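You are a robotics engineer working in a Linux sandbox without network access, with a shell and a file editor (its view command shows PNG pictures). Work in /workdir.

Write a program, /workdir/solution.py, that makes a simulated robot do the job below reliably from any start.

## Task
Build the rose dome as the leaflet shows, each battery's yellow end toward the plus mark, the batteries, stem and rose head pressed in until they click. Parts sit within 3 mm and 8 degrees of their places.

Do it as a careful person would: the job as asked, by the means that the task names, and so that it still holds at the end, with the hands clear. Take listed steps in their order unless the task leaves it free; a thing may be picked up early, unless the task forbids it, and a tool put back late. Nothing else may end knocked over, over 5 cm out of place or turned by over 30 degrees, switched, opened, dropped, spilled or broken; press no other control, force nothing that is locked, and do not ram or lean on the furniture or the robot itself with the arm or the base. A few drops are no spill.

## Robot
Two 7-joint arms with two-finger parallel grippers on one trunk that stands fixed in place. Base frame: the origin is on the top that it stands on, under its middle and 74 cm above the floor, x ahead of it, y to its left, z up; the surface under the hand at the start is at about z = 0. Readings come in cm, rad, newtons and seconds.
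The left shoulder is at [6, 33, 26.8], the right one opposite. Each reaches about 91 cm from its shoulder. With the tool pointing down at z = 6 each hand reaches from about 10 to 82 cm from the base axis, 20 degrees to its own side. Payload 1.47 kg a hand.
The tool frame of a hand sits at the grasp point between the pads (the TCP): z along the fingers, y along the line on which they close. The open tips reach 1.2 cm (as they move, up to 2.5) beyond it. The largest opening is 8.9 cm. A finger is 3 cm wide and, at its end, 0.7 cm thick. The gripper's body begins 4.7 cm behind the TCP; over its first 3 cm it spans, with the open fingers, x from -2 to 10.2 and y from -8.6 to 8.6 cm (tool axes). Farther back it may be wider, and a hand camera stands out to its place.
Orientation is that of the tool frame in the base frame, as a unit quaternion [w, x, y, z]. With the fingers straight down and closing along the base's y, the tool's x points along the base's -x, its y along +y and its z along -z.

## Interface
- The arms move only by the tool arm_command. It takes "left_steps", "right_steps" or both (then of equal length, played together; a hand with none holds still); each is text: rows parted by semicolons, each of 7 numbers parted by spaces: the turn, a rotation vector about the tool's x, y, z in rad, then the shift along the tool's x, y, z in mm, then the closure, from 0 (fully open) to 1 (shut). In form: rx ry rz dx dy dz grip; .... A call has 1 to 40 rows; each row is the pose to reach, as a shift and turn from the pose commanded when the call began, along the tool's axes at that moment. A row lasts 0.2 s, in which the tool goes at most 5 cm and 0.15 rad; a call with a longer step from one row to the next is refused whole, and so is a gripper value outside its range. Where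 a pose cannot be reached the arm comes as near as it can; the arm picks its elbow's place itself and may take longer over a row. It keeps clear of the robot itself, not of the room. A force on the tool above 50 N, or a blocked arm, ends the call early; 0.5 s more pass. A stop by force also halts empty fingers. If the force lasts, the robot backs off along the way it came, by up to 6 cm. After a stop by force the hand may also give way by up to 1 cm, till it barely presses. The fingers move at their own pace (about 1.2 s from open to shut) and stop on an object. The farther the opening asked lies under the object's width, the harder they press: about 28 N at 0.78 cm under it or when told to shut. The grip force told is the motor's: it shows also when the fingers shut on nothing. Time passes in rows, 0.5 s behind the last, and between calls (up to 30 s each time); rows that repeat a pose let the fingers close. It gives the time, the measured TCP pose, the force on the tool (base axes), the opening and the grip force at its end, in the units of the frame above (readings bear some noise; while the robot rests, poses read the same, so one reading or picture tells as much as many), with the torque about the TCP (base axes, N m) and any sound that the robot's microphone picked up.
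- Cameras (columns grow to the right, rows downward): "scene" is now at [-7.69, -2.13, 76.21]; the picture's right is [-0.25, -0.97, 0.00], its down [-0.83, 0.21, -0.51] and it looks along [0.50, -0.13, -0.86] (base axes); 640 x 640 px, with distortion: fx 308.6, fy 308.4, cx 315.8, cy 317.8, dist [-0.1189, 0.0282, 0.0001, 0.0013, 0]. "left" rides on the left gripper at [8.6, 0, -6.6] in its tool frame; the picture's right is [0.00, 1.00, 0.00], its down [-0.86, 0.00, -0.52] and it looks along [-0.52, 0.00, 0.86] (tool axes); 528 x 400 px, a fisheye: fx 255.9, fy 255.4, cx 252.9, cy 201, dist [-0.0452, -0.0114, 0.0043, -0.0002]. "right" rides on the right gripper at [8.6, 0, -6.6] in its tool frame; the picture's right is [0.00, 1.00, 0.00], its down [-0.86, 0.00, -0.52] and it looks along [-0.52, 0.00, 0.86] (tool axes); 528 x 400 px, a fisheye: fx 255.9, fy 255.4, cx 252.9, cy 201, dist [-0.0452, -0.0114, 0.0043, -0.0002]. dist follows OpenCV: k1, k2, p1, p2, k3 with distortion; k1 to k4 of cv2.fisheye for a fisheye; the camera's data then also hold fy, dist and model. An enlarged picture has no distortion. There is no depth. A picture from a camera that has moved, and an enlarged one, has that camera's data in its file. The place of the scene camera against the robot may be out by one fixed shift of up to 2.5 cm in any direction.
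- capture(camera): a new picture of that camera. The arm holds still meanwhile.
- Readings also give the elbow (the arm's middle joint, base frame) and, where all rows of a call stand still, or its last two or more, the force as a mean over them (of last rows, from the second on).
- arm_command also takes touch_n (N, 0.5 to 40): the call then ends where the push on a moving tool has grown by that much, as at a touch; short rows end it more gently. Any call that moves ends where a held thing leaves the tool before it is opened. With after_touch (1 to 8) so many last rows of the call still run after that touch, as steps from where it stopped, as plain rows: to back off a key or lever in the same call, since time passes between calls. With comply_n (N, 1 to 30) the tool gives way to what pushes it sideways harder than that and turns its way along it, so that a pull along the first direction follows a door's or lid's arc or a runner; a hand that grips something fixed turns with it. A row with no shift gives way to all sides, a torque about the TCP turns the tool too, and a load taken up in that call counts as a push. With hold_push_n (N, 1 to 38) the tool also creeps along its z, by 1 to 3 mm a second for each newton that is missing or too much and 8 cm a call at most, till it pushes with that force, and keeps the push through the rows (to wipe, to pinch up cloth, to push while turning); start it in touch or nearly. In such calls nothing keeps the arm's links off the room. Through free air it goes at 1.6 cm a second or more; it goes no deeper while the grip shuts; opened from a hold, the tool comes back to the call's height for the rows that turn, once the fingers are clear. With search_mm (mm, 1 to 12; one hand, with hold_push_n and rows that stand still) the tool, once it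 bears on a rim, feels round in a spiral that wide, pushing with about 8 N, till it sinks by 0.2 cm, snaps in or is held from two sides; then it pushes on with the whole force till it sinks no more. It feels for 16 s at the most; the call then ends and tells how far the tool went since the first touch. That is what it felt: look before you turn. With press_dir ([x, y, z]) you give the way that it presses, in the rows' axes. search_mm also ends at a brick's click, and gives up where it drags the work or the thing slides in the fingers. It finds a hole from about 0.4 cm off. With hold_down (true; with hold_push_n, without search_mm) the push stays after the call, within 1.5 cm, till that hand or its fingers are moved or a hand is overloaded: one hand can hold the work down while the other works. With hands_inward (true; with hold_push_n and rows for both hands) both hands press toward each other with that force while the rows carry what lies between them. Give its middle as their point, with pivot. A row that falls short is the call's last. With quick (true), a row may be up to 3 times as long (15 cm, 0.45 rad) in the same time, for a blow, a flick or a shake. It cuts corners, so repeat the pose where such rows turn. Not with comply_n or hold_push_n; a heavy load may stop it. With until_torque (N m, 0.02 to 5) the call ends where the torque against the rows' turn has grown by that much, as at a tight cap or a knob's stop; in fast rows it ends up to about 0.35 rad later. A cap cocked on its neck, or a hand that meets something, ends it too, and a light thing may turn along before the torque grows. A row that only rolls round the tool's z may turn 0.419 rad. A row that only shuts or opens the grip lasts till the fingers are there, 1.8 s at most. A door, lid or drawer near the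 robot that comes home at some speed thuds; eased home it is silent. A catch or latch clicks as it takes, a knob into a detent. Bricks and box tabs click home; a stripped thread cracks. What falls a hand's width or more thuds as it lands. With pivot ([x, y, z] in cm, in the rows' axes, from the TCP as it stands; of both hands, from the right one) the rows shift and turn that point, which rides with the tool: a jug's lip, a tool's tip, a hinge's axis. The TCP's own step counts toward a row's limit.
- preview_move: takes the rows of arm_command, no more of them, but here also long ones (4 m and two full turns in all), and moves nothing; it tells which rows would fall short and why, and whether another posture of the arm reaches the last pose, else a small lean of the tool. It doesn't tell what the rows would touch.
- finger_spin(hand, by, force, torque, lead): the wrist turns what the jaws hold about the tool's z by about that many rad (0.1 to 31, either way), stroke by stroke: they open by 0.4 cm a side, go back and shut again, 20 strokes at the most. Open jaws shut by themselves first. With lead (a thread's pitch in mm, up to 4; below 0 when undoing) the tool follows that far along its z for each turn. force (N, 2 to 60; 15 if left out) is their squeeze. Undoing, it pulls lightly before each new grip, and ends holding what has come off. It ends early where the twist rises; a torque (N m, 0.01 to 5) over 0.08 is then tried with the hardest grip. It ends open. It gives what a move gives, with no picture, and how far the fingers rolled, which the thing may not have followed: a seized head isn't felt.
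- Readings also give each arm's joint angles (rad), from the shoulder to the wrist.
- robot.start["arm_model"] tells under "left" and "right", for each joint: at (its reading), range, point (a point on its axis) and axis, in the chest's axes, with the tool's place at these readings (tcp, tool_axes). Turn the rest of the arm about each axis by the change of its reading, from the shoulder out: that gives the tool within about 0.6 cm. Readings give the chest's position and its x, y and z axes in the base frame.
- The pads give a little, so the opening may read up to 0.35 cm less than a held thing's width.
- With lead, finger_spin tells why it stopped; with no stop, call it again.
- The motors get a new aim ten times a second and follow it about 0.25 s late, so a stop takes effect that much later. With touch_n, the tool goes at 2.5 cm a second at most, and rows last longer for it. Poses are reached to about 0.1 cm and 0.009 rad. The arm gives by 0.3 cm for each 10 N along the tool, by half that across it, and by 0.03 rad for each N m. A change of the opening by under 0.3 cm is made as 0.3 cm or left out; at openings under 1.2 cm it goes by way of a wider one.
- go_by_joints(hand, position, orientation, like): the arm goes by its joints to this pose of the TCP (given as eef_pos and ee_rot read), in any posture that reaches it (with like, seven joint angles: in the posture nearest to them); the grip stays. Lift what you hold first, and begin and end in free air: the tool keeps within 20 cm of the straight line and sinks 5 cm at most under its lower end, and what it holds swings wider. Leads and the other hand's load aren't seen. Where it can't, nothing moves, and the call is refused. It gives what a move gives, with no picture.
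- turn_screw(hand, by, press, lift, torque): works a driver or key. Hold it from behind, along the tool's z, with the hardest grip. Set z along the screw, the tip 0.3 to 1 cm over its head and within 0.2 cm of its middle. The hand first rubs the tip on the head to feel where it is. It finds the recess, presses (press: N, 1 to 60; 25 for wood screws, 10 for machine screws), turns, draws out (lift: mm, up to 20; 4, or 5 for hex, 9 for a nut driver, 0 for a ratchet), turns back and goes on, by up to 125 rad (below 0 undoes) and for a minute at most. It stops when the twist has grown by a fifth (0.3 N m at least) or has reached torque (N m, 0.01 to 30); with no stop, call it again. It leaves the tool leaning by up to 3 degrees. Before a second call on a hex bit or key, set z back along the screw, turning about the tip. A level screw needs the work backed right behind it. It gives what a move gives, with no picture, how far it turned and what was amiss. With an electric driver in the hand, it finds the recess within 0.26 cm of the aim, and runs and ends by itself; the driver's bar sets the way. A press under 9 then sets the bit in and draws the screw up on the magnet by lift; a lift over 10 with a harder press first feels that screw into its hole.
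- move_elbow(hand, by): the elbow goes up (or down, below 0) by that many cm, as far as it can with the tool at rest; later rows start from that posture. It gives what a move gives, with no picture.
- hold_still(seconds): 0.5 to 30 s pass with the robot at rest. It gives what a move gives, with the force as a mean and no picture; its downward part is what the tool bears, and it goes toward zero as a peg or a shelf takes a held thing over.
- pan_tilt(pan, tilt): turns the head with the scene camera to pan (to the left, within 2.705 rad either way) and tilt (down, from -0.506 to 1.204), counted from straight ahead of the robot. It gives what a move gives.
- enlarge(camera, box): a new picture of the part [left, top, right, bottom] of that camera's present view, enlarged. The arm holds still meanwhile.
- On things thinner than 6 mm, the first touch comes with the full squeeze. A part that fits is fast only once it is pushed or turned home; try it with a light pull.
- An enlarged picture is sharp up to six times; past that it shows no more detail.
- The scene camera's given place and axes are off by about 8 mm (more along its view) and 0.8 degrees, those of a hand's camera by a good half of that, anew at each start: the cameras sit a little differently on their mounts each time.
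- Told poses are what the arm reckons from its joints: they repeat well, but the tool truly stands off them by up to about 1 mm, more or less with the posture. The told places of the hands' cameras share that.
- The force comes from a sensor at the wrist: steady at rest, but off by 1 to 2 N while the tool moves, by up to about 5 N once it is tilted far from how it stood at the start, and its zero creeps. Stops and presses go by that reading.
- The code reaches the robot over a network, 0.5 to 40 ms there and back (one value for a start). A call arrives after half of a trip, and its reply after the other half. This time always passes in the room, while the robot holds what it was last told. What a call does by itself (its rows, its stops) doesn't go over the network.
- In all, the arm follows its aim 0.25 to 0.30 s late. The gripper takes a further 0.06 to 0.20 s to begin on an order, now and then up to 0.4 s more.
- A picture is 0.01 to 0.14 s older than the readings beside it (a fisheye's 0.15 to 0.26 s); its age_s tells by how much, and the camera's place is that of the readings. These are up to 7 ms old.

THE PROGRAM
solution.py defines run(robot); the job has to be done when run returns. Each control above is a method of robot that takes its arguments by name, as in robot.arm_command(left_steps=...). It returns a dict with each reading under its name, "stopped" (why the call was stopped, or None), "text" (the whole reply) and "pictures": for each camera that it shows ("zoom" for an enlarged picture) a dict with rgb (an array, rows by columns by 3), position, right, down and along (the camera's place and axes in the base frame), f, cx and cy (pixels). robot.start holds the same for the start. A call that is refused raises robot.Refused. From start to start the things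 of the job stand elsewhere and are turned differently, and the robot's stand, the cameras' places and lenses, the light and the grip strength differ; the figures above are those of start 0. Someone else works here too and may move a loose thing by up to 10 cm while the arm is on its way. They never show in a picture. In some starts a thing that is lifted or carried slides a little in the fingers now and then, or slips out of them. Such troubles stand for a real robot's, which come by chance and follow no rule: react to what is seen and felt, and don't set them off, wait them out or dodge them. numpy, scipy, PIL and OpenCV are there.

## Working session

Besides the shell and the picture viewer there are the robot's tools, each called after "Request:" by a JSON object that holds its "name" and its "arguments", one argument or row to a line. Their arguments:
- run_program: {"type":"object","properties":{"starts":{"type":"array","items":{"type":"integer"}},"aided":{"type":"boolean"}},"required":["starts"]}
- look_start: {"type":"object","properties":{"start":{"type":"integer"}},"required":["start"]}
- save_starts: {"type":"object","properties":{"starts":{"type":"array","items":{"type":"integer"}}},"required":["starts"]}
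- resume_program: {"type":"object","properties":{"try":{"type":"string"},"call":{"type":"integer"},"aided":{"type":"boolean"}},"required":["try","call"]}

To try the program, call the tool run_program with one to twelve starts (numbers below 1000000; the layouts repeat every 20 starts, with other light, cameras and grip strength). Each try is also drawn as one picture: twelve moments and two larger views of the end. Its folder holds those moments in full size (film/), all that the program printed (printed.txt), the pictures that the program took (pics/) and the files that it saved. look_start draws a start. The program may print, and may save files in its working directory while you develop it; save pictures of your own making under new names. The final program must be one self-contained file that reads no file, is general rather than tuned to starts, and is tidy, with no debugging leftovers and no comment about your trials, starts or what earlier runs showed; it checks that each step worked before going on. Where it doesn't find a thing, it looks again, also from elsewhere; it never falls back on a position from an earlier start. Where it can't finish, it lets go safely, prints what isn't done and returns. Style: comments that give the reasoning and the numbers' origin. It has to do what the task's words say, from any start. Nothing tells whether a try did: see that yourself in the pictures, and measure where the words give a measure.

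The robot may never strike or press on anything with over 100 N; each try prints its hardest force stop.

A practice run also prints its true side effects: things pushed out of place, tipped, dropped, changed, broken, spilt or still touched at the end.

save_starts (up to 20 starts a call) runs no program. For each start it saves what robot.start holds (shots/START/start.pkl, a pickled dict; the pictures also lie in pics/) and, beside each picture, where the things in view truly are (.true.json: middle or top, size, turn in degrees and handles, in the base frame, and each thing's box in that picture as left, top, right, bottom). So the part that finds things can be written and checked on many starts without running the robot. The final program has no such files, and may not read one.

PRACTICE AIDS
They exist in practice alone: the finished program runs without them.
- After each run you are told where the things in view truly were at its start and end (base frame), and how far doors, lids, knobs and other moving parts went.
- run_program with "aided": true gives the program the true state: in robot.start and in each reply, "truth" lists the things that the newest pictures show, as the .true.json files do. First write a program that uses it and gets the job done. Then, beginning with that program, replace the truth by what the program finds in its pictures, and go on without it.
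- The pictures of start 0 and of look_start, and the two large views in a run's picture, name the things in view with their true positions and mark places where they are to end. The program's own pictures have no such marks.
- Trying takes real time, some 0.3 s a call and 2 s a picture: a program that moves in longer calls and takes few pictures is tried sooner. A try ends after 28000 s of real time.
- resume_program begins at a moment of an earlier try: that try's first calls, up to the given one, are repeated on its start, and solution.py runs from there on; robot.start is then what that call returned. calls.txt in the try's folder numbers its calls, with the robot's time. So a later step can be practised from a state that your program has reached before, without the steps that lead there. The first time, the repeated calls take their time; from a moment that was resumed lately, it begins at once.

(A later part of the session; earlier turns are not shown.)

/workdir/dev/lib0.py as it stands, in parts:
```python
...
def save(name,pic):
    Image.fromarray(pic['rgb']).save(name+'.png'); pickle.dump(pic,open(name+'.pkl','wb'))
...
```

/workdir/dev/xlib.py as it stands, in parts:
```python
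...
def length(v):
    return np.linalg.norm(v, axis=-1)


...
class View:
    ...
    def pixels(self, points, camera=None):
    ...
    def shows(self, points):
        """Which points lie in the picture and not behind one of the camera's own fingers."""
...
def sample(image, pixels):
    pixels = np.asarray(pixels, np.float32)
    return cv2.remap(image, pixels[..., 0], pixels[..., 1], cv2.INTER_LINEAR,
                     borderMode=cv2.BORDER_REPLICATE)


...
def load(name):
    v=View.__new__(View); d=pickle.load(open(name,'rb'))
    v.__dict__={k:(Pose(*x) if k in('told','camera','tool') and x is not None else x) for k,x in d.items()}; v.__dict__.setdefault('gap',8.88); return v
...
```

Request:
{"name": "run_program", "arguments": {
  "starts": [20,21,22,23,24,25,26,27,28,29],
  "aided": true
}}

```text
start 20: the program ran to its end; ended at 31 s after 22 calls; force stops 0; side effects: none; picture: runs/026_start20/film.png
truly, at the start (base frame, cm): marble dome base middle [38.2, -13.1, 3.2], turned 128.0 degrees; moss cover middle [20.2, -30.5, 2.0], turned -97.0 degrees; light ring middle [24.2, 26.2, 0.6], turned -146.0 degrees; large leaf pair middle [15.9, 15.4, 0.9], turned 141.0 degrees; small leaf trio middle [32.8, 5.9, 0.9], turned 101.0 degrees; sepal star middle [36.1, 31.0, 1.6], turned 112.0 degrees; clear dome middle [43.4, -43.6, 10.4], turned 69.0 degrees; satin bow middle [27.1, -57.3, 1.4], turned 65.0 degrees; battery middle [20.9, -14.4, 0.7], turned 47.0 degrees; battery middle [9.6, 3.4, 0.7], turned 90.0 degrees; rose stem middle [43.8, 31.6, 5.1], turned -87.0 degrees; silk rose head middle [15.5, -4.8, 2.0], turned 95.0 degrees; leaflet middle [63.3, -15.8, 13.3], turned -89.0 degrees; peg board middle [40.2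, 22.9, 1.4], turned -87.0 degrees; floral foam block middle [68.0, -60.8, 5.5], turned -99.0 degrees; battery rest middle [19.8, 0.0, 0.6], turned -113.0 degrees
truly, at the end (base frame, cm): marble dome base middle [38.2, -13.1, 3.2], turned 128.0 degrees; moss cover middle [20.2, -30.5, 2.0], turned -97.0 degrees; light ring middle [24.2, 26.2, 0.6], turned -146.0 degrees; large leaf pair middle [15.9, 15.4, 0.9], turned 141.0 degrees; small leaf trio middle [32.8, 5.9, 0.9], turned 101.0 degrees; sepal star middle [36.1, 31.0, 1.6], turned 112.0 degrees; clear dome middle [43.4, -43.6, 10.4], turned 69.0 degrees; satin bow middle [27.1, -57.3, 1.4], turned 65.0 degrees; battery middle [20.9, -14.4, 0.7], turned 47.0 degrees; battery middle [9.6, 3.4, 0.7], turned 90.0 degrees; rose stem middle [43.8, 31.6, 5.1], turned -87.0 degrees; silk rose head middle [15.5, -4.8, 2.0], turned 95.0 degrees

start 21: the program ran to its end; ended at 33 s after 22 calls; force stops 0; side effects: none; picture: runs/026_start21/film.png
truly, at the start (base frame, cm): marble dome base middle [33.2, 2.5, 3.2], turned -170.0 degrees; moss cover middle [17.3, -16.1, 2.0], turned -151.0 degrees; light ring middle [29.4, 28.4, 0.6], turned -151.0 degrees; large leaf pair middle [19.1, 30.6, 0.9], turned -153.0 degrees; small leaf trio middle [34.9, 46.8, 1.0], turned -14.0 degrees; sepal star middle [48.6, 11.6, 0.6], turned 72.0 degrees; clear dome middle [38.7, -14.6, 10.4], turned -169.0 degrees; satin bow middle [33.0, -33.3, 1.4], turned -67.0 degrees; battery middle [15.7, 1.4, 0.7], turned -145.0 degrees; battery middle [46.6, 5.3, 0.7], turned 97.0 degrees; rose stem middle [47.8, 44.0, 5.1], turned -90.0 degrees; silk rose head middle [57.7, 44.0, 2.0], turned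 -12.0 degrees; battery rest middle [28.3, 19.5, 0.6], turned -90.0 degrees; peg board middle [43.8, 35.5, 1.4], turned -90.0 degrees; leaflet middle [63.9, 8.1, 13.3], turned -90.0 degrees
truly, at the end (base frame, cm): marble dome base middle [33.2, 2.5, 3.2], turned -170.0 degrees; moss cover middle [17.3, -16.1, 2.0], turned -151.0 degrees; light ring middle [29.4, 28.4, 0.6], turned -151.0 degrees; large leaf pair middle [19.1, 30.6, 0.9], turned -153.0 degrees; small leaf trio middle [34.9, 46.8, 1.0], turned -14.0 degrees; sepal star middle [48.6, 11.6, 0.6], turned 72.0 degrees; clear dome middle [38.7, -14.6, 10.4], turned -169.0 degrees; satin bow middle [33.0, -33.3, 1.4], turned -67.0 degrees; battery middle [15.7, 1.4, 0.7], turned -145.0 degrees; battery middle [46.6, 5.3, 0.7], turned 97.0 degrees; rose stem middle [47.8, 44.0, 5.1], turned -90.0 degrees; silk rose head middle [57.7, 44.0, 2.0], turned -12.0 degrees

start 22: the program ran to its end; ended at 34 s after 23 calls; force stops 0; side effects: none; picture: runs/026_start22/film.png
truly, at the start (base frame, cm): marble dome base middle [21.7, -1.4, 3.2], turned -96.0 degrees; moss cover middle [43.9, -6.1, 2.0], turned -87.0 degrees; light ring middle [33.5, 43.6, 0.6], turned 63.0 degrees; large leaf pair middle [42.5, 49.9, 1.9], turned 100.0 degrees; small leaf trio middle [43.1, 22.0, 0.9], turned 31.0 degrees; sepal star middle [49.8, 10.3, 0.6], turned 96.0 degrees; clear dome middle [47.6, -33.0, 10.4], turned 147.0 degrees; satin bow middle [23.0, -30.8, 1.4], turned -106.0 degrees; battery middle [37.2, 9.9, 0.7], turned 60.0 degrees; battery middle [25.0, 47.5, 0.7], turned -79.0 degrees; rose stem middle [50.3, 48.3, 5.1], turned -90.0 degrees; silk rose head middle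 [31.2, 27.7, 3.6], turned -73.0 degrees; leaflet middle [65.9, 1.1, 13.3], turned -86.0 degrees; battery rest middle [29.2, 27.2, 0.6], turned -104.0 degrees; peg board middle [46.3, 39.8, 1.4], turned -90.0 degrees
truly, at the end (base frame, cm): marble dome base middle [21.7, -1.4, 3.2], turned -96.0 degrees; moss cover middle [43.9, -6.1, 2.0], turned -87.0 degrees; light ring middle [33.5, 43.6, 0.6], turned 63.0 degrees; large leaf pair middle [42.5, 49.9, 1.9], turned 100.0 degrees; small leaf trio middle [43.1, 22.0, 0.9], turned 31.0 degrees; sepal star middle [49.8, 10.3, 0.6], turned 96.0 degrees; clear dome middle [47.6, -33.0, 10.4], turned 147.0 degrees; satin bow middle [23.0, -30.8, 1.4], turned -106.0 degrees; battery middle [37.2, 9.9, 0.7], turned 60.0 degrees; battery middle [25.0, 47.5, 0.7], turned -79.0 degrees; rose stem middle [50.3, 48.3, 5.1], turned -90.0 degrees; silk rose head middle [31.2, 27.7, 3.6], turned -73.0 degrees

start 23: the program ran to its end; ended at 36 s after 22 calls; force stops 0; side effects: none; picture: runs/026_start23/film.png
truly, at the start (base frame, cm): marble dome base middle [42.8, 1.6, 3.2], turned 41.0 degrees; moss cover middle [11.3, -12.4, 2.0], turned 71.0 degrees; light ring middle [64.5, 31.7, 0.6], turned 3.0 degrees; large leaf pair middle [9.4, 13.4, 0.9], turned 48.0 degrees; small leaf trio middle [33.8, 56.5, 0.9], turned 41.0 degrees; sepal star middle [45.1, 18.6, 0.6], turned -162.0 degrees; clear dome middle [45.4, -23.5, 10.4], turned 5.0 degrees; satin bow middle [30.3, -19.8, 1.4], turned 59.0 degrees; battery middle [22.0, -8.4, 0.7], turned 127.0 degrees; battery middle [28.2, -7.0, 0.7], turned 64.0 degrees; rose stem middle [47.8, 44.0, 5.1], turned -90.0 degrees; silk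 rose head middle [31.9, 17.7, 2.2], turned 167.0 degrees; battery rest middle [26.5, 21.2, 0.6], turned -95.0 degrees; leaflet middle [68.2, -4.4, 13.3], turned -90.0 degrees; peg board middle [43.8, 35.5, 1.4], turned -90.0 degrees
truly, at the end (base frame, cm): marble dome base middle [42.8, 1.6, 3.2], turned 41.0 degrees; moss cover middle [11.3, -12.4, 2.0], turned 71.0 degrees; light ring middle [64.5, 31.7, 0.6], turned 3.0 degrees; large leaf pair middle [9.4, 13.4, 0.9], turned 48.0 degrees; small leaf trio middle [33.8, 56.5, 0.9], turned 41.0 degrees; sepal star middle [45.1, 18.6, 0.6], turned -162.0 degrees; clear dome middle [45.4, -23.5, 10.4], turned 5.0 degrees; satin bow middle [30.3, -19.8, 1.4], turned 59.0 degrees; battery middle [22.0, -8.4, 0.7], turned 127.0 degrees; battery middle [28.2, -7.0, 0.7], turned 64.0 degrees; rose stem middle [47.8, 44.0, 5.1], turned -90.0 degrees; silk rose head middle [31.9, 17.7, 2.2], turned 167.0 degrees

start 24: the program ran to its end; ended at 33 s after 22 calls; force stops 0; side effects: none; picture: runs/026_start24/film.png
truly, at the start (base frame, cm): marble dome base middle [21.8, -12.1, 3.2], turned -96.0 degrees; moss cover middle [3.2, -21.6, 2.0], turned 0.0 degrees; light ring middle [37.7, -26.6, 0.6], turned -11.0 degrees; large leaf pair middle [42.6, 7.6, 0.9], turned -29.0 degrees; small leaf trio middle [34.0, 45.1, 0.9], turned 104.0 degrees; sepal star middle [37.7, -5.4, 0.6], turned -139.0 degrees; clear dome middle [41.9, -43.3, 10.4], turned 177.0 degrees; satin bow middle [15.9, -51.1, 1.4], turned -52.0 degrees; battery middle [26.3, 1.4, 0.7], turned -19.0 degrees; battery middle [35.3, -12.3, 0.7], turned -81.0 degrees; rose stem middle [42.8, 34.0, 5.1], turned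 -90.0 degrees; silk rose head middle [49.2, 33.5, 2.0], turned -153.0 degrees; leaflet middle [62.0, -17.4, 13.3], turned -93.0 degrees; battery rest middle [23.3, 9.5, 0.6], turned -90.0 degrees; peg board middle [38.8, 25.5, 1.4], turned -90.0 degrees
truly, at the end (base frame, cm): marble dome base middle [21.8, -12.1, 3.2], turned -96.0 degrees; moss cover middle [3.2, -21.6, 2.0], turned 0.0 degrees; light ring middle [37.7, -26.6, 0.6], turned -11.0 degrees; large leaf pair middle [42.6, 7.6, 0.9], turned -29.0 degrees; small leaf trio middle [34.0, 45.1, 0.9], turned 104.0 degrees; sepal star middle [37.7, -5.4, 0.6], turned -139.0 degrees; clear dome middle [41.9, -43.3, 10.4], turned 177.0 degrees; satin bow middle [15.9, -51.1, 1.4], turned -52.0 degrees; battery middle [26.3, 1.4, 0.7], turned -19.0 degrees; battery middle [35.3, -12.3, 0.7], turned -81.0 degrees; rose stem middle [42.8, 34.0, 5.1], turned -90.0 degrees; silk rose head middle [49.2, 33.5, 2.0], turned -153.0 degrees

start 25: the program ran to its end; ended at 33 s after 22 calls; force stops 0; side effects: none; picture: runs/026_start25/film.png
truly, at the start (base frame, cm): marble dome base middle [38.6, -12.0, 3.2], turned -7.0 degrees; moss cover middle [20.1, -19.7, 2.0], turned -148.0 degrees; light ring middle [22.4, -0.5, 0.6], turned -76.0 degrees; large leaf pair middle [30.7, 30.4, 0.9], turned 85.0 degrees; small leaf trio middle [44.0, 38.1, 1.9], turned -176.0 degrees; sepal star middle [8.4, 14.2, 0.6], turned 98.0 degrees; clear dome middle [44.5, -35.6, 10.4], turned 102.0 degrees; satin bow middle [28.9, -34.9, 1.4], turned -120.0 degrees; battery middle [40.7, 4.4, 0.7], turned 104.0 degrees; battery middle [11.7, -0.9, 0.7], turned 143.0 degrees; rose stem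 middle [48.3, 42.4, 5.1], turned -87.0 degrees; silk rose head middle [21.6, 15.7, 3.2], turned -121.0 degrees; leaflet middle [60.7, -2.0, 13.3], turned -90.0 degrees; battery rest middle [22.1, 15.6, 0.6], turned -86.0 degrees; peg board middle [44.7, 33.7, 1.4], turned -87.0 degrees
truly, at the end (base frame, cm): marble dome base middle [38.6, -12.0, 3.2], turned -7.0 degrees; moss cover middle [20.1, -19.7, 2.0], turned -148.0 degrees; light ring middle [22.4, -0.5, 0.6], turned -76.0 degrees; large leaf pair middle [30.7, 30.4, 0.9], turned 85.0 degrees; small leaf trio middle [44.0, 38.1, 1.9], turned -176.0 degrees; sepal star middle [8.4, 14.2, 0.6], turned 98.0 degrees; clear dome middle [44.5, -35.6, 10.4], turned 102.0 degrees; satin bow middle [28.9, -34.9, 1.4], turned -120.0 degrees; battery middle [40.7, 4.4, 0.7], turned 104.0 degrees; battery middle [11.7, -0.9, 0.7], turned 143.0 degrees; rose stem middle [48.3, 42.4, 5.1], turned -87.0 degrees; silk rose head middle [21.6, 15.7, 3.2], turned -121.0 degrees

start 26: the program ran to its end; ended at 34 s after 23 calls; force stops 0; side effects: none; picture: runs/026_start26/film.png
truly, at the start (base frame, cm): marble dome base middle [28.5, -10.0, 3.2], turned -94.0 degrees; moss cover middle [7.9, -17.4, 2.0], turned -66.0 degrees; light ring middle [14.2, 2.8, 0.6], turned -29.0 degrees; large leaf pair middle [42.9, 0.2, 0.9], turned 157.0 degrees; small leaf trio middle [44.1, 12.5, 0.9], turned 7.0 degrees; sepal star middle [61.0, 29.1, 0.6], turned -108.0 degrees; clear dome middle [32.3, -35.0, 10.4], turned 86.0 degrees; satin bow middle [20.6, -50.3, 1.4], turned 95.0 degrees; battery middle [18.6, 18.3, 0.7], turned 172.0 degrees; battery middle [31.1, 7.8, 0.7], turned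 121.0 degrees; rose stem middle [42.7, 34.3, 5.1], turned -91.0 degrees; silk rose head middle [18.0, 23.3, 2.0], turned -108.0 degrees; battery rest middle [23.3, 9.5, 0.6], turned -90.0 degrees; leaflet middle [60.4, -12.5, 13.3], turned -90.0 degrees; peg board middle [38.6, 25.9, 1.4], turned -91.0 degrees; floral foam block middle [68.0, -55.8, 5.5], turned -99.0 degrees
truly, at the end (base frame, cm): marble dome base middle [28.5, -10.0, 3.2], turned -94.0 degrees; moss cover middle [7.9, -17.4, 2.0], turned -66.0 degrees; light ring middle [14.2, 2.8, 0.6], turned -29.0 degrees; large leaf pair middle [42.9, 0.2, 0.9], turned 157.0 degrees; small leaf trio middle [44.1, 12.5, 0.9], turned 7.0 degrees; sepal star middle [61.0, 29.1, 0.6], turned -108.0 degrees; clear dome middle [32.3, -35.0, 10.4], turned 86.0 degrees; satin bow middle [20.6, -50.3, 1.4], turned 95.0 degrees; battery middle [18.6, 18.3, 0.7], turned 172.0 degrees; battery middle [31.1, 7.8, 0.7], turned 121.0 degrees; rose stem middle [42.7, 34.3, 5.1], turned -91.0 degrees; silk rose head middle [18.0, 23.3, 2.0], turned -108.0 degrees

start 27: the program ran to its end; ended at 32 s after 22 calls; force stops 0; side effects: none; picture: runs/026_start27/film.png
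truly, at the start (base frame, cm): marble dome base middle [35.3, -5.9, 3.2], turned -105.0 degrees; moss cover middle [24.0, -24.3, 2.0], turned 170.0 degrees; light ring middle [49.3, -14.1, 0.6], turned -114.0 degrees; large leaf pair middle [37.8, 35.4, 1.9], turned 38.0 degrees; small leaf trio middle [19.1, 0.2, 1.7], turned 66.0 degrees; sepal star middle [32.6, 11.4, 0.6], turned 79.0 degrees; clear dome middle [46.1, -28.0, 10.4], turned -1.0 degrees; satin bow middle [29.9, -40.0, 1.4], turned -153.0 degrees; battery middle [35.4, -21.6, 0.7], turned -40.0 degrees; battery middle [61.9, 25.4, 0.7], turned 120.0 degrees; rose stem middle [47.8, 34.0, 5.1], turned -90.0 degrees; silk rose head middle [23.4, 20.9, 2.0], turned -109.0 degrees; peg board middle [43.8, 25.5, 1.4], turned -90.0 degrees; leaflet middle [66.3, -3.3, 13.3], turned -87.0 degrees; battery rest middle [16.1, -0.3, 0.6], turned -87.0 degrees
truly, at the end (base frame, cm): marble dome base middle [35.3, -5.9, 3.2], turned -105.0 degrees; moss cover middle [24.0, -24.3, 2.0], turned 170.0 degrees; light ring middle [49.3, -14.1, 0.6], turned -114.0 degrees; large leaf pair middle [37.8, 35.4, 1.9], turned 38.0 degrees; small leaf trio middle [19.1, 0.2, 1.7], turned 66.0 degrees; sepal star middle [32.6, 11.4, 0.6], turned 79.0 degrees; clear dome middle [46.1, -28.0, 10.4], turned -1.0 degrees; satin bow middle [29.9, -40.0, 1.4], turned -153.0 degrees; battery middle [35.4, -21.6, 0.7], turned -40.0 degrees; battery middle [61.9, 25.4, 0.7], turned 120.0 degrees; rose stem middle [47.8, 34.0, 5.1], turned -90.0 degrees; silk rose head middle [23.4, 20.9, 2.0], turned -109.0 degrees

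start 28: the program ran to its end; ended at 37 s after 23 calls; force stops 0; side effects: none; picture: runs/026_start28/film.png
truly, at the start (base frame, cm): marble dome base middle [37.1, 5.6, 3.2], turned 0.0 degrees; moss cover middle [15.7, -17.6, 2.0], turned 173.0 degrees; light ring middle [31.1, 31.8, 0.6], turned -12.0 degrees; large leaf pair middle [28.6, 39.5, 0.9], turned -180.0 degrees; small leaf trio middle [50.3, 33.0, 1.9], turned 12.0 degrees; sepal star middle [28.0, 19.5, 0.6], turned -150.0 degrees; clear dome middle [47.0, -32.9, 10.4], turned 84.0 degrees; satin bow middle [30.9, -27.7, 1.4], turned -34.0 degrees; battery middle [22.7, -2.4, 0.7], turned 111.0 degrees; battery middle [26.7, 25.3, 0.7], turned -167.0 degrees; rose stem middle [50.0, 43.4, 5.1], turned -95.0 degrees; silk rose head middle [8.7, 12.0, 2.0], turned 88.0 degrees; peg board middle [45.2, 35.4, 1.4], turned -95.0 degrees; leaflet middle [58.4, 0.0, 13.3], turned -90.0 degrees; battery rest middle [16.8, 9.5, 0.6], turned -60.0 degrees
truly, at the end (base frame, cm): marble dome base middle [37.1, 5.6, 3.2], turned 0.0 degrees; moss cover middle [15.7, -17.6, 2.0], turned 173.0 degrees; light ring middle [31.1, 31.8, 0.6], turned -12.0 degrees; large leaf pair middle [28.6, 39.5, 0.9], turned -180.0 degrees; small leaf trio middle [50.3, 33.0, 1.9], turned 12.0 degrees; sepal star middle [28.0, 19.5, 0.6], turned -150.0 degrees; clear dome middle [47.0, -32.9, 10.4], turned 84.0 degrees; satin bow middle [30.9, -27.7, 1.4], turned -34.0 degrees; battery middle [22.7, -2.4, 0.7], turned 111.0 degrees; battery middle [26.7, 25.3, 0.7], turned -167.0 degrees; rose stem middle [50.0, 43.4, 5.1], turned -95.0 degrees; silk rose head middle [8.7, 12.0, 2.0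], turned 88.0 degrees

start 29: the program ran to its end; ended at 34 s after 22 calls; force stops 0; side effects: none; picture: runs/026_start29/film.png
truly, at the start (base frame, cm): marble dome base middle [19.4, -7.0, 3.2], turned 111.0 degrees; moss cover middle [46.6, -22.0, 2.0], turned -83.0 degrees; light ring middle [22.4, 21.9, 0.6], turned 113.0 degrees; large leaf pair middle [29.7, 37.5, 0.9], turned 95.0 degrees; small leaf trio middle [46.4, 27.4, 1.9], turned 97.0 degrees; sepal star middle [9.2, 8.1, 0.6], turned -16.0 degrees; clear dome middle [50.3, -40.8, 10.4], turned -104.0 degrees; satin bow middle [17.3, -43.4, 1.4], turned -154.0 degrees; battery middle [22.6, -25.4, 0.7], turned 20.0 degrees; battery middle [45.2, -6.1, 0.7], turned 23.0 degrees; rose stem middle [49.7, 36.7, 5.1], turned -89.0 degrees; silk rose head middle [50.4, 14.1, 2.5], turned -126.0 degrees; battery rest middle [28.3, 9.5, 0.6], turned -90.0 degrees; leaflet middle [66.6, -6.9, 13.3], turned -93.0 degrees; peg board middle [45.9, 28.1, 1.4], turned -89.0 degrees
truly, at the end (base frame, cm): marble dome base middle [19.4, -7.0, 3.2], turned 111.0 degrees; moss cover middle [46.6, -22.0, 2.0], turned -83.0 degrees; light ring middle [22.4, 21.9, 0.6], turned 113.0 degrees; large leaf pair middle [29.7, 37.5, 0.9], turned 95.0 degrees; small leaf trio middle [46.4, 27.4, 1.9], turned 97.0 degrees; sepal star middle [9.2, 8.1, 0.6], turned -16.0 degrees; clear dome middle [50.3, -40.8, 10.4], turned -104.0 degrees; satin bow middle [17.3, -43.4, 1.4], turned -154.0 degrees; battery middle [22.6, -25.4, 0.7], turned 20.0 degrees; battery middle [45.2, -6.1, 0.7], turned 23.0 degrees; rose stem middle [49.7, 36.7, 5.1], turned -89.0 degrees; silk rose head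 middle [50.4, 14.1, 2.5], turned -126.0 degrees
```

Request:
{"name": "run_program", "arguments": {
  "starts": [30,31,33,34,35,36,37,38,39],
  "aided": true
}}

```text
start 30: the program ran to its end; ended at 34 s after 23 calls; force stops 0; side effects: none; picture: runs/027_start30/film.png
truly, at the start (base frame, cm): marble dome base middle [37.1, 13.6, 3.2], turned -106.0 degrees; moss cover middle [16.8, -0.2, 2.0], turned -3.0 degrees; light ring middle [35.1, -9.7, 0.6], turned -62.0 degrees; large leaf pair middle [57.6, 51.3, 0.9], turned -13.0 degrees; small leaf trio middle [33.0, 31.5, 0.9], turned -119.0 degrees; sepal star middle [18.2, 40.2, 0.6], turned -160.0 degrees; clear dome middle [48.1, -19.8, 10.4], turned -3.0 degrees; satin bow middle [15.0, -15.0, 1.4], turned 32.0 degrees; battery middle [22.6, 11.3, 0.7], turned -82.0 degrees; battery middle [50.9, 21.7, 0.7], turned -110.0 degrees; rose stem middle [47.8, 54.0, 5.1], turned -90.0 degrees; silk rose head middle [57.6, 45.3, 2.0], turned 78.0 degrees; leaflet middle [66.6, 10.2, 13.3], turned -87.0 degrees; battery rest middle [28.3, 29.5, 0.6], turned -90.0 degrees; peg board middle [43.8, 45.5, 1.4], turned -90.0 degrees
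truly, at the end (base frame, cm): marble dome base middle [37.1, 13.6, 3.2], turned -106.0 degrees; moss cover middle [16.8, -0.2, 2.0], turned -3.0 degrees; light ring middle [35.1, -9.7, 0.6], turned -62.0 degrees; large leaf pair middle [57.6, 51.3, 0.9], turned -13.0 degrees; small leaf trio middle [33.0, 31.5, 0.9], turned -119.0 degrees; sepal star middle [18.2, 40.2, 0.6], turned -160.0 degrees; clear dome middle [48.1, -19.8, 10.4], turned -3.0 degrees; satin bow middle [15.0, -15.0, 1.4], turned 32.0 degrees; battery middle [22.6, 11.3, 0.7], turned -82.0 degrees; battery middle [50.9, 21.7, 0.7], turned -110.0 degrees; rose stem middle [47.8, 54.0, 5.1], turned -90.0 degrees; silk rose head middle [57.6, 45.3, 2.0], turned 78.0 degrees

start 31: the program ran to its end; ended at 34 s after 22 calls; force stops 0; side effects: none; picture: runs/027_start31/film.png
truly, at the start (base frame, cm): marble dome base middle [36.3, -1.8, 3.2], turned -92.0 degrees; moss cover middle [17.6, -21.7, 2.0], turned 163.0 degrees; light ring middle [11.2, 6.8, 0.6], turned -155.0 degrees; large leaf pair middle [46.0, 42.0, 1.9], turned -80.0 degrees; small leaf trio middle [35.5, 23.5, 0.9], turned 0.0 degrees; sepal star middle [21.6, 23.7, 0.6], turned -110.0 degrees; clear dome middle [47.1, -26.4, 10.4], turned 115.0 degrees; satin bow middle [30.9, -43.3, 1.4], turned -133.0 degrees; battery middle [30.4, -14.4, 0.7], turned 160.0 degrees; battery middle [43.6, 11.6, 0.7], turned 29.0 degrees; rose stem middle [53.1, 42.0, 5.1], turned -86.0 degrees; silk rose head middle [60.4, 29.8, 2.3], turned 23.0 degrees; battery rest middle [28.3, 14.5, 0.6], turned -90.0 degrees; peg board middle [49.7, 33.3, 1.4], turned -86.0 degrees; leaflet middle [67.8, -7.0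, 13.3], turned -92.0 degrees
truly, at the end (base frame, cm): marble dome base middle [36.3, -1.8, 3.2], turned -92.0 degrees; moss cover middle [17.6, -21.7, 2.0], turned 163.0 degrees; light ring middle [11.2, 6.8, 0.6], turned -155.0 degrees; large leaf pair middle [46.0, 42.0, 1.9], turned -80.0 degrees; small leaf trio middle [35.5, 23.5, 0.9], turned 0.0 degrees; sepal star middle [21.6, 23.7, 0.6], turned -110.0 degrees; clear dome middle [47.1, -26.4, 10.4], turned 115.0 degrees; satin bow middle [30.9, -43.3, 1.4], turned -133.0 degrees; battery middle [30.4, -14.4, 0.7], turned 160.0 degrees; battery middle [43.6, 11.6, 0.7], turned 29.0 degrees; rose stem middle [53.1, 42.0, 5.1], turned -86.0 degrees; silk rose head middle [60.4, 29.8, 2.3], turned 23.0 degrees

start 33: the program ran to its end; ended at 32 s after 22 calls; force stops 0; side effects: none; picture: runs/027_start33/film.png
truly, at the start (base frame, cm): marble dome base middle [36.9, -10.9, 3.2], turned 173.0 degrees; moss cover middle [11.8, -13.3, 2.0], turned 29.0 degrees; light ring middle [55.3, 23.8, 0.6], turned 51.0 degrees; large leaf pair middle [24.6, 38.0, 0.9], turned 131.0 degrees; small leaf trio middle [30.1, 26.6, 1.9], turned -60.0 degrees; sepal star middle [63.7, 31.2, 0.6], turned 20.0 degrees; clear dome middle [56.5, -32.5, 10.4], turned 104.0 degrees; satin bow middle [37.5, -38.4, 1.4], turned 18.0 degrees; battery middle [23.2, -9.9, 0.7], turned -36.0 degrees; battery middle [26.3, 6.6, 0.7], turned -41.0 degrees; rose stem middle [43.6, 41.2, 5.1], turned -101.0 degrees; silk rose head middle [50.3, 13.3, 2.0], turned 109.0 degrees; battery rest middle [28.3, 14.5, 0.6], turned -90.0 degrees; peg board middle [38.0, 33.7, 1.4], turned -101.0 degrees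; leaflet middle [66.6, -2.3, 13.3], turned -92.0 degrees
truly, at the end (base frame, cm): marble dome base middle [36.9, -10.9, 3.2], turned 173.0 degrees; moss cover middle [11.8, -13.3, 2.0], turned 29.0 degrees; light ring middle [55.3, 23.8, 0.6], turned 51.0 degrees; large leaf pair middle [24.6, 38.0, 0.9], turned 131.0 degrees; small leaf trio middle [30.1, 26.6, 1.9], turned -60.0 degrees; sepal star middle [63.7, 31.2, 0.6], turned 20.0 degrees; clear dome middle [56.5, -32.5, 10.4], turned 104.0 degrees; satin bow middle [37.5, -38.4, 1.4], turned 18.0 degrees; battery middle [23.2, -9.9, 0.7], turned -36.0 degrees; battery middle [26.3, 6.6, 0.7], turned -41.0 degrees; rose stem middle [43.6, 41.2, 5.1], turned -101.0 degrees; silk rose head middle [50.3, 13.3, 2.0], turned 109.0 degrees

start 34: the program ran to its end; ended at 35 s after 22 calls; force stops 0; side effects: none; picture: runs/027_start34/film.png
truly, at the start (base frame, cm): marble dome base middle [15.1, 9.7, 3.2], turned 17.0 degrees; moss cover middle [34.8, -6.0, 2.0], turned -174.0 degrees; light ring middle [28.6, 8.4, 0.6], turned 102.0 degrees; large leaf pair middle [36.3, 19.0, 0.9], turned -160.0 degrees; small leaf trio middle [20.0, 47.9, 0.9], turned 122.0 degrees; sepal star middle [15.7, 37.0, 0.6], turned -115.0 degrees; clear dome middle [44.6, -28.8, 10.4], turned -122.0 degrees; satin bow middle [21.1, -28.6, 1.4], turned -7.0 degrees; battery middle [18.8, -12.4, 0.7], turned 117.0 degrees; battery middle [38.6, 6.9, 0.7], turned -173.0 degrees; rose stem middle [43.6, 51.2, 5.1], turned -93.0 degrees; silk rose head middle [29.0, 34.5, 2.7], turned -147.0 degrees; leaflet middle [60.3, 6.1, 13.3], turned -89.0 degrees; battery rest middle [22.6, 27.9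, 0.6], turned -93.0 degrees; peg board middle [39.1, 42.9, 1.4], turned -93.0 degrees
truly, at the end (base frame, cm): marble dome base middle [15.1, 9.7, 3.2], turned 17.0 degrees; moss cover middle [34.8, -6.0, 2.0], turned -174.0 degrees; light ring middle [28.6, 8.4, 0.6], turned 102.0 degrees; large leaf pair middle [36.3, 19.0, 0.9], turned -160.0 degrees; small leaf trio middle [20.0, 47.9, 0.9], turned 122.0 degrees; sepal star middle [15.7, 37.0, 0.6], turned -115.0 degrees; clear dome middle [44.6, -28.8, 10.4], turned -122.0 degrees; satin bow middle [21.1, -28.6, 1.4], turned -7.0 degrees; battery middle [18.8, -12.4, 0.7], turned 117.0 degrees; battery middle [38.6, 6.9, 0.7], turned -173.0 degrees; rose stem middle [43.6, 51.2, 5.1], turned -93.0 degrees; silk rose head middle [29.0, 34.5, 2.7], turned -147.0 degrees

start 35: the program ran to its end; ended at 34 s after 22 calls; force stops 0; side effects: none; picture: runs/027_start35/film.png
truly, at the start (base frame, cm): marble dome base middle [34.6, 5.3, 3.2], turned -87.0 degrees; moss cover middle [36.8, -14.2, 2.0], turned -167.0 degrees; light ring middle [49.4, -16.1, 0.6], turned -63.0 degrees; large leaf pair middle [17.3, 29.5, 0.9], turned -88.0 degrees; small leaf trio middle [60.4, 37.5, 0.9], turned 47.0 degrees; sepal star middle [50.3, 14.4, 0.6], turned -37.0 degrees; clear dome middle [55.0, -29.5, 10.4], turned -52.0 degrees; satin bow middle [20.5, -10.5, 1.4], turned -132.0 degrees; battery middle [41.5, 16.7, 0.7], turned -29.0 degrees; battery middle [47.8, 2.0, 0.7], turned -103.0 degrees; rose stem middle [48.2, 44.5, 5.1], turned -90.0 degrees; silk rose head middle [54.8, 47.4, 2.0], turned -133.0 degrees; battery rest middle [28.3, 19.5, 0.6], turned -90.0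 degrees; peg board middle [44.2, 36.0, 1.4], turned -90.0 degrees; leaflet middle [66.2, 6.7, 13.3], turned -86.0 degrees
truly, at the end (base frame, cm): marble dome base middle [34.6, 5.3, 3.2], turned -87.0 degrees; moss cover middle [36.8, -14.2, 2.0], turned -167.0 degrees; light ring middle [49.4, -16.1, 0.6], turned -63.0 degrees; large leaf pair middle [17.3, 29.5, 0.9], turned -88.0 degrees; small leaf trio middle [60.4, 37.5, 0.9], turned 47.0 degrees; sepal star middle [50.3, 14.4, 0.6], turned -37.0 degrees; clear dome middle [55.0, -29.5, 10.4], turned -52.0 degrees; satin bow middle [20.5, -10.5, 1.4], turned -132.0 degrees; battery middle [41.5, 16.7, 0.7], turned -29.0 degrees; battery middle [47.8, 2.0, 0.7], turned -103.0 degrees; rose stem middle [48.2, 44.5, 5.1], turned -90.0 degrees; silk rose head middle [54.8, 47.4, 2.0], turned -133.0 degrees

start 36: the program ran to its end; ended at 33 s after 22 calls; force stops 0; side effects: none; picture: runs/027_start36/film.png
truly, at the start (base frame, cm): marble dome base middle [27.9, -2.3, 3.2], turned 149.0 degrees; moss cover middle [4.9, -16.2, 2.0], turned 17.0 degrees; light ring middle [39.0, -18.3, 0.6], turned 58.0 degrees; large leaf pair middle [55.6, 27.0, 0.9], turned -147.0 degrees; small leaf trio middle [40.4, 20.3, 1.9], turned 153.0 degrees; sepal star middle [44.1, -6.5, 0.6], turned 32.0 degrees; clear dome middle [42.7, -35.9, 10.4], turned -149.0 degrees; satin bow middle [26.6, -36.6, 1.4], turned 23.0 degrees; battery middle [44.9, 9.4, 0.7], turned 155.0 degrees; battery middle [13.6, 11.0, 0.7], turned -57.0 degrees; rose stem middle [41.9, 40.0, 5.1], turned -88.0 degrees; silk rose head middle [34.5, 27.5, 3.3], turned -93.0 degrees; battery rest middle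 [23.3, 14.5, 0.6], turned -90.0 degrees; leaflet middle [60.7, -2.0, 13.3], turned -90.0 degrees; peg board middle [38.1, 31.4, 1.4], turned -88.0 degrees
truly, at the end (base frame, cm): marble dome base middle [27.9, -2.3, 3.2], turned 149.0 degrees; moss cover middle [4.9, -16.2, 2.0], turned 17.0 degrees; light ring middle [39.0, -18.3, 0.6], turned 58.0 degrees; large leaf pair middle [55.6, 27.0, 0.9], turned -147.0 degrees; small leaf trio middle [40.4, 20.3, 1.9], turned 153.0 degrees; sepal star middle [44.1, -6.5, 0.6], turned 32.0 degrees; clear dome middle [42.7, -35.9, 10.4], turned -149.0 degrees; satin bow middle [26.6, -36.6, 1.4], turned 23.0 degrees; battery middle [44.9, 9.4, 0.7], turned 155.0 degrees; battery middle [13.6, 11.0, 0.7], turned -57.0 degrees; rose stem middle [41.9, 40.0, 5.1], turned -88.0 degrees; silk rose head middle [34.5, 27.5, 3.3], turned -93.0 degrees

start 37: the program ran to its end; ended at 33 s after 22 calls; force stops 0; side effects: none; picture: runs/027_start37/film.png
truly, at the start (base frame, cm): marble dome base middle [35.3, -11.9, 3.2], turned -99.0 degrees; moss cover middle [24.7, -32.1, 2.0], turned -89.0 degrees; light ring middle [15.8, -10.7, 0.6], turned 175.0 degrees; large leaf pair middle [60.9, 26.4, 0.9], turned -89.0 degrees; small leaf trio middle [25.4, 30.6, 0.9], turned 151.0 degrees; sepal star middle [69.5, 22.2, 0.6], turned -156.0 degrees; clear dome middle [40.6, -29.5, 10.4], turned -89.0 degrees; satin bow middle [39.6, -56.1, 1.4], turned 63.0 degrees; battery middle [49.5, 2.2, 0.7], turned -22.0 degrees; battery middle [42.8, 6.5, 0.7], turned -64.0 degrees; rose stem middle [47.4, 33.9, 5.1], turned -89.0 degrees; silk rose head middle [19.9, 17.0, 2.0], turned -27.0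 degrees; leaflet middle [68.0, -9.7, 13.3], turned -91.0 degrees; battery rest middle [25.3, 11.6, 0.6], turned -78.0 degrees; peg board middle [43.5, 25.4, 1.4], turned -89.0 degrees
truly, at the end (base frame, cm): marble dome base middle [35.3, -11.9, 3.2], turned -99.0 degrees; moss cover middle [24.7, -32.1, 2.0], turned -89.0 degrees; light ring middle [15.8, -10.7, 0.6], turned 175.0 degrees; large leaf pair middle [60.9, 26.4, 0.9], turned -89.0 degrees; small leaf trio middle [25.4, 30.6, 0.9], turned 151.0 degrees; sepal star middle [69.5, 22.2, 0.6], turned -156.0 degrees; clear dome middle [40.6, -29.5, 10.4], turned -89.0 degrees; satin bow middle [39.6, -56.1, 1.4], turned 63.0 degrees; battery middle [49.5, 2.2, 0.7], turned -22.0 degrees; battery middle [42.8, 6.5, 0.7], turned -64.0 degrees; rose stem middle [47.4, 33.9, 5.1], turned -89.0 degrees; silk rose head middle [19.9, 17.0, 2.0], turned -27.0 degrees

start 38: the program ran to its end; ended at 33 s after 22 calls; force stops 0; side effects: none; picture: runs/027_start38/film.png
truly, at the start (base frame, cm): marble dome base middle [22.3, 5.8, 3.2], turned 5.0 degrees; moss cover middle [45.8, -14.8, 2.0], turned -89.0 degrees; light ring middle [14.9, 20.9, 0.6], turned -10.0 degrees; large leaf pair middle [39.6, 26.9, 1.9], turned 136.0 degrees; small leaf trio middle [27.1, 45.1, 0.9], turned -82.0 degrees; sepal star middle [58.6, 29.5, 0.6], turned -102.0 degrees; clear dome middle [51.4, -34.2, 10.4], turned 91.0 degrees; satin bow middle [30.2, -24.1, 1.4], turned 123.0 degrees; battery middle [41.6, -0.1, 0.7], turned 161.0 degrees; battery middle [41.3, 16.1, 0.7], turned 74.0 degrees; rose stem middle [47.8, 44.0, 5.1], turned -90.0 degrees; silk rose head middle [32.5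, 29.5, 2.7], turned 2.0 degrees; battery rest middle [28.7, 24.6, 0.6], turned -106.0 degrees; peg board middle [43.8, 35.5, 1.4], turned -90.0 degrees; leaflet middle [64.1, -1.1, 13.3], turned -90.0 degrees
truly, at the end (base frame, cm): marble dome base middle [22.3, 5.8, 3.2], turned 5.0 degrees; moss cover middle [45.8, -14.8, 2.0], turned -89.0 degrees; light ring middle [14.9, 20.9, 0.6], turned -10.0 degrees; large leaf pair middle [39.6, 26.9, 1.9], turned 136.0 degrees; small leaf trio middle [27.1, 45.1, 0.9], turned -82.0 degrees; sepal star middle [58.6, 29.5, 0.6], turned -102.0 degrees; clear dome middle [51.4, -34.2, 10.4], turned 91.0 degrees; satin bow middle [30.2, -24.1, 1.4], turned 123.0 degrees; battery middle [41.6, -0.1, 0.7], turned 161.0 degrees; battery middle [41.3, 16.1, 0.7], turned 74.0 degrees; rose stem middle [47.8, 44.0, 5.1], turned -90.0 degrees; silk rose head middle [32.5, 29.5, 2.7], turned 2.0 degrees

start 39: the program ran to its end; ended at 31 s after 22 calls; force stops 0; side effects: none; picture: runs/027_start39/film.png
truly, at the start (base frame, cm): marble dome base middle [35.8, 13.0, 3.2], turned -90.0 degrees; moss cover middle [39.9, -2.8, 2.0], turned -174.0 degrees; light ring middle [20.3, 4.1, 0.6], turned -60.0 degrees; large leaf pair middle [50.2, 34.0, 1.9], turned -114.0 degrees; small leaf trio middle [18.1, 36.9, 0.9], turned -121.0 degrees; sepal star middle [24.2, 16.4, 0.6], turned -17.0 degrees; clear dome middle [38.3, -19.1, 10.4], turned 25.0 degrees; satin bow middle [9.8, -12.6, 1.4], turned 24.0 degrees; battery middle [48.3, 18.4, 0.7], turned -100.0 degrees; battery middle [42.5, 26.2, 0.7], turned 47.0 degrees; rose stem middle [47.9, 52.5, 5.1], turned -87.0 degrees; silk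 rose head middle [26.2, 48.3, 2.0], turned 140.0 degrees; peg board middle [44.3, 43.8, 1.4], turned -87.0 degrees; battery rest middle [28.3, 29.5, 0.6], turned -90.0 degrees; leaflet middle [66.1, 15.6, 13.3], turned -93.0 degrees
truly, at the end (base frame, cm): marble dome base middle [35.8, 13.0, 3.2], turned -90.0 degrees; moss cover middle [39.9, -2.8, 2.0], turned -174.0 degrees; light ring middle [20.3, 4.1, 0.6], turned -60.0 degrees; large leaf pair middle [50.2, 34.0, 1.9], turned -114.0 degrees; small leaf trio middle [18.1, 36.9, 0.9], turned -121.0 degrees; sepal star middle [24.2, 16.4, 0.6], turned -17.0 degrees; clear dome middle [38.3, -19.1, 10.4], turned 25.0 degrees; satin bow middle [9.8, -12.6, 1.4], turned 24.0 degrees; battery middle [48.3, 18.4, 0.7], turned -100.0 degrees; battery middle [42.5, 26.2, 0.7], turned 47.0 degrees; rose stem middle [47.9, 52.5, 5.1], turned -87.0 degrees; silk rose head middle [26.2, 48.3, 2.0], turned 140.0 degrees
```

```bash
cd /workdir; mkdir -p sv; for d in runs/026_start* runs/027_start*; do n=${d##*start}; ln -sfn ../$d sv/$((n-20)); done; ln -sfn ../runs/020_start12 sv/12; grep -L "w6 True" sv/*/log.txt; grep -h "False\|refused\|LOST" sv/*/log.txt | cut -c1-150 | head
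cat > dev/mosaic.py <<'E'
import sys; sys.path.insert(0,'dev')
from xlib import *
xs=np.arange(80,-12,-.25); ys=np.arange(68,-72,-.25)
G=np.stack([*np.meshgrid(xs,ys,indexing='ij'),np.zeros((len(xs),len(ys)))],-1)
ims=[]
for s in map(int,sys.argv[1:]):
    best=np.full(G.shape[:2],1e9); out=np.zeros((*G.shape[:2],3),np.uint8)
    for k in range(7):
        v=load(f'sv/{s}/w{k}.pkl'); ok=v.shows(G); d=np.where(ok,length(G-v.camera.p),1e9); im=sample(v.rgb,v.pixels(G))
        m=d<best; out[m]=im[m]; best=np.minimum(best,d)
    cv2.putText(out,str(s),(5,20),0,.7,(255,0,255),2); ims.append(out)
Image.fromarray(np.vstack([np.hstack(ims[i:i+3]) for i in range(0,len(ims),3)])).save('/tmp/m.png')
E
python3 dev/mosaic.py 1 4 5 8 10 13 14 17 19
```

```text
refused right it found no way there; nothing moved [ 22.24 -11.42  24.89] [ 18.03  -19.03   15.452] [ 0.496 -1.026  0.349  2.759  0.351  1.166  1.709]
```

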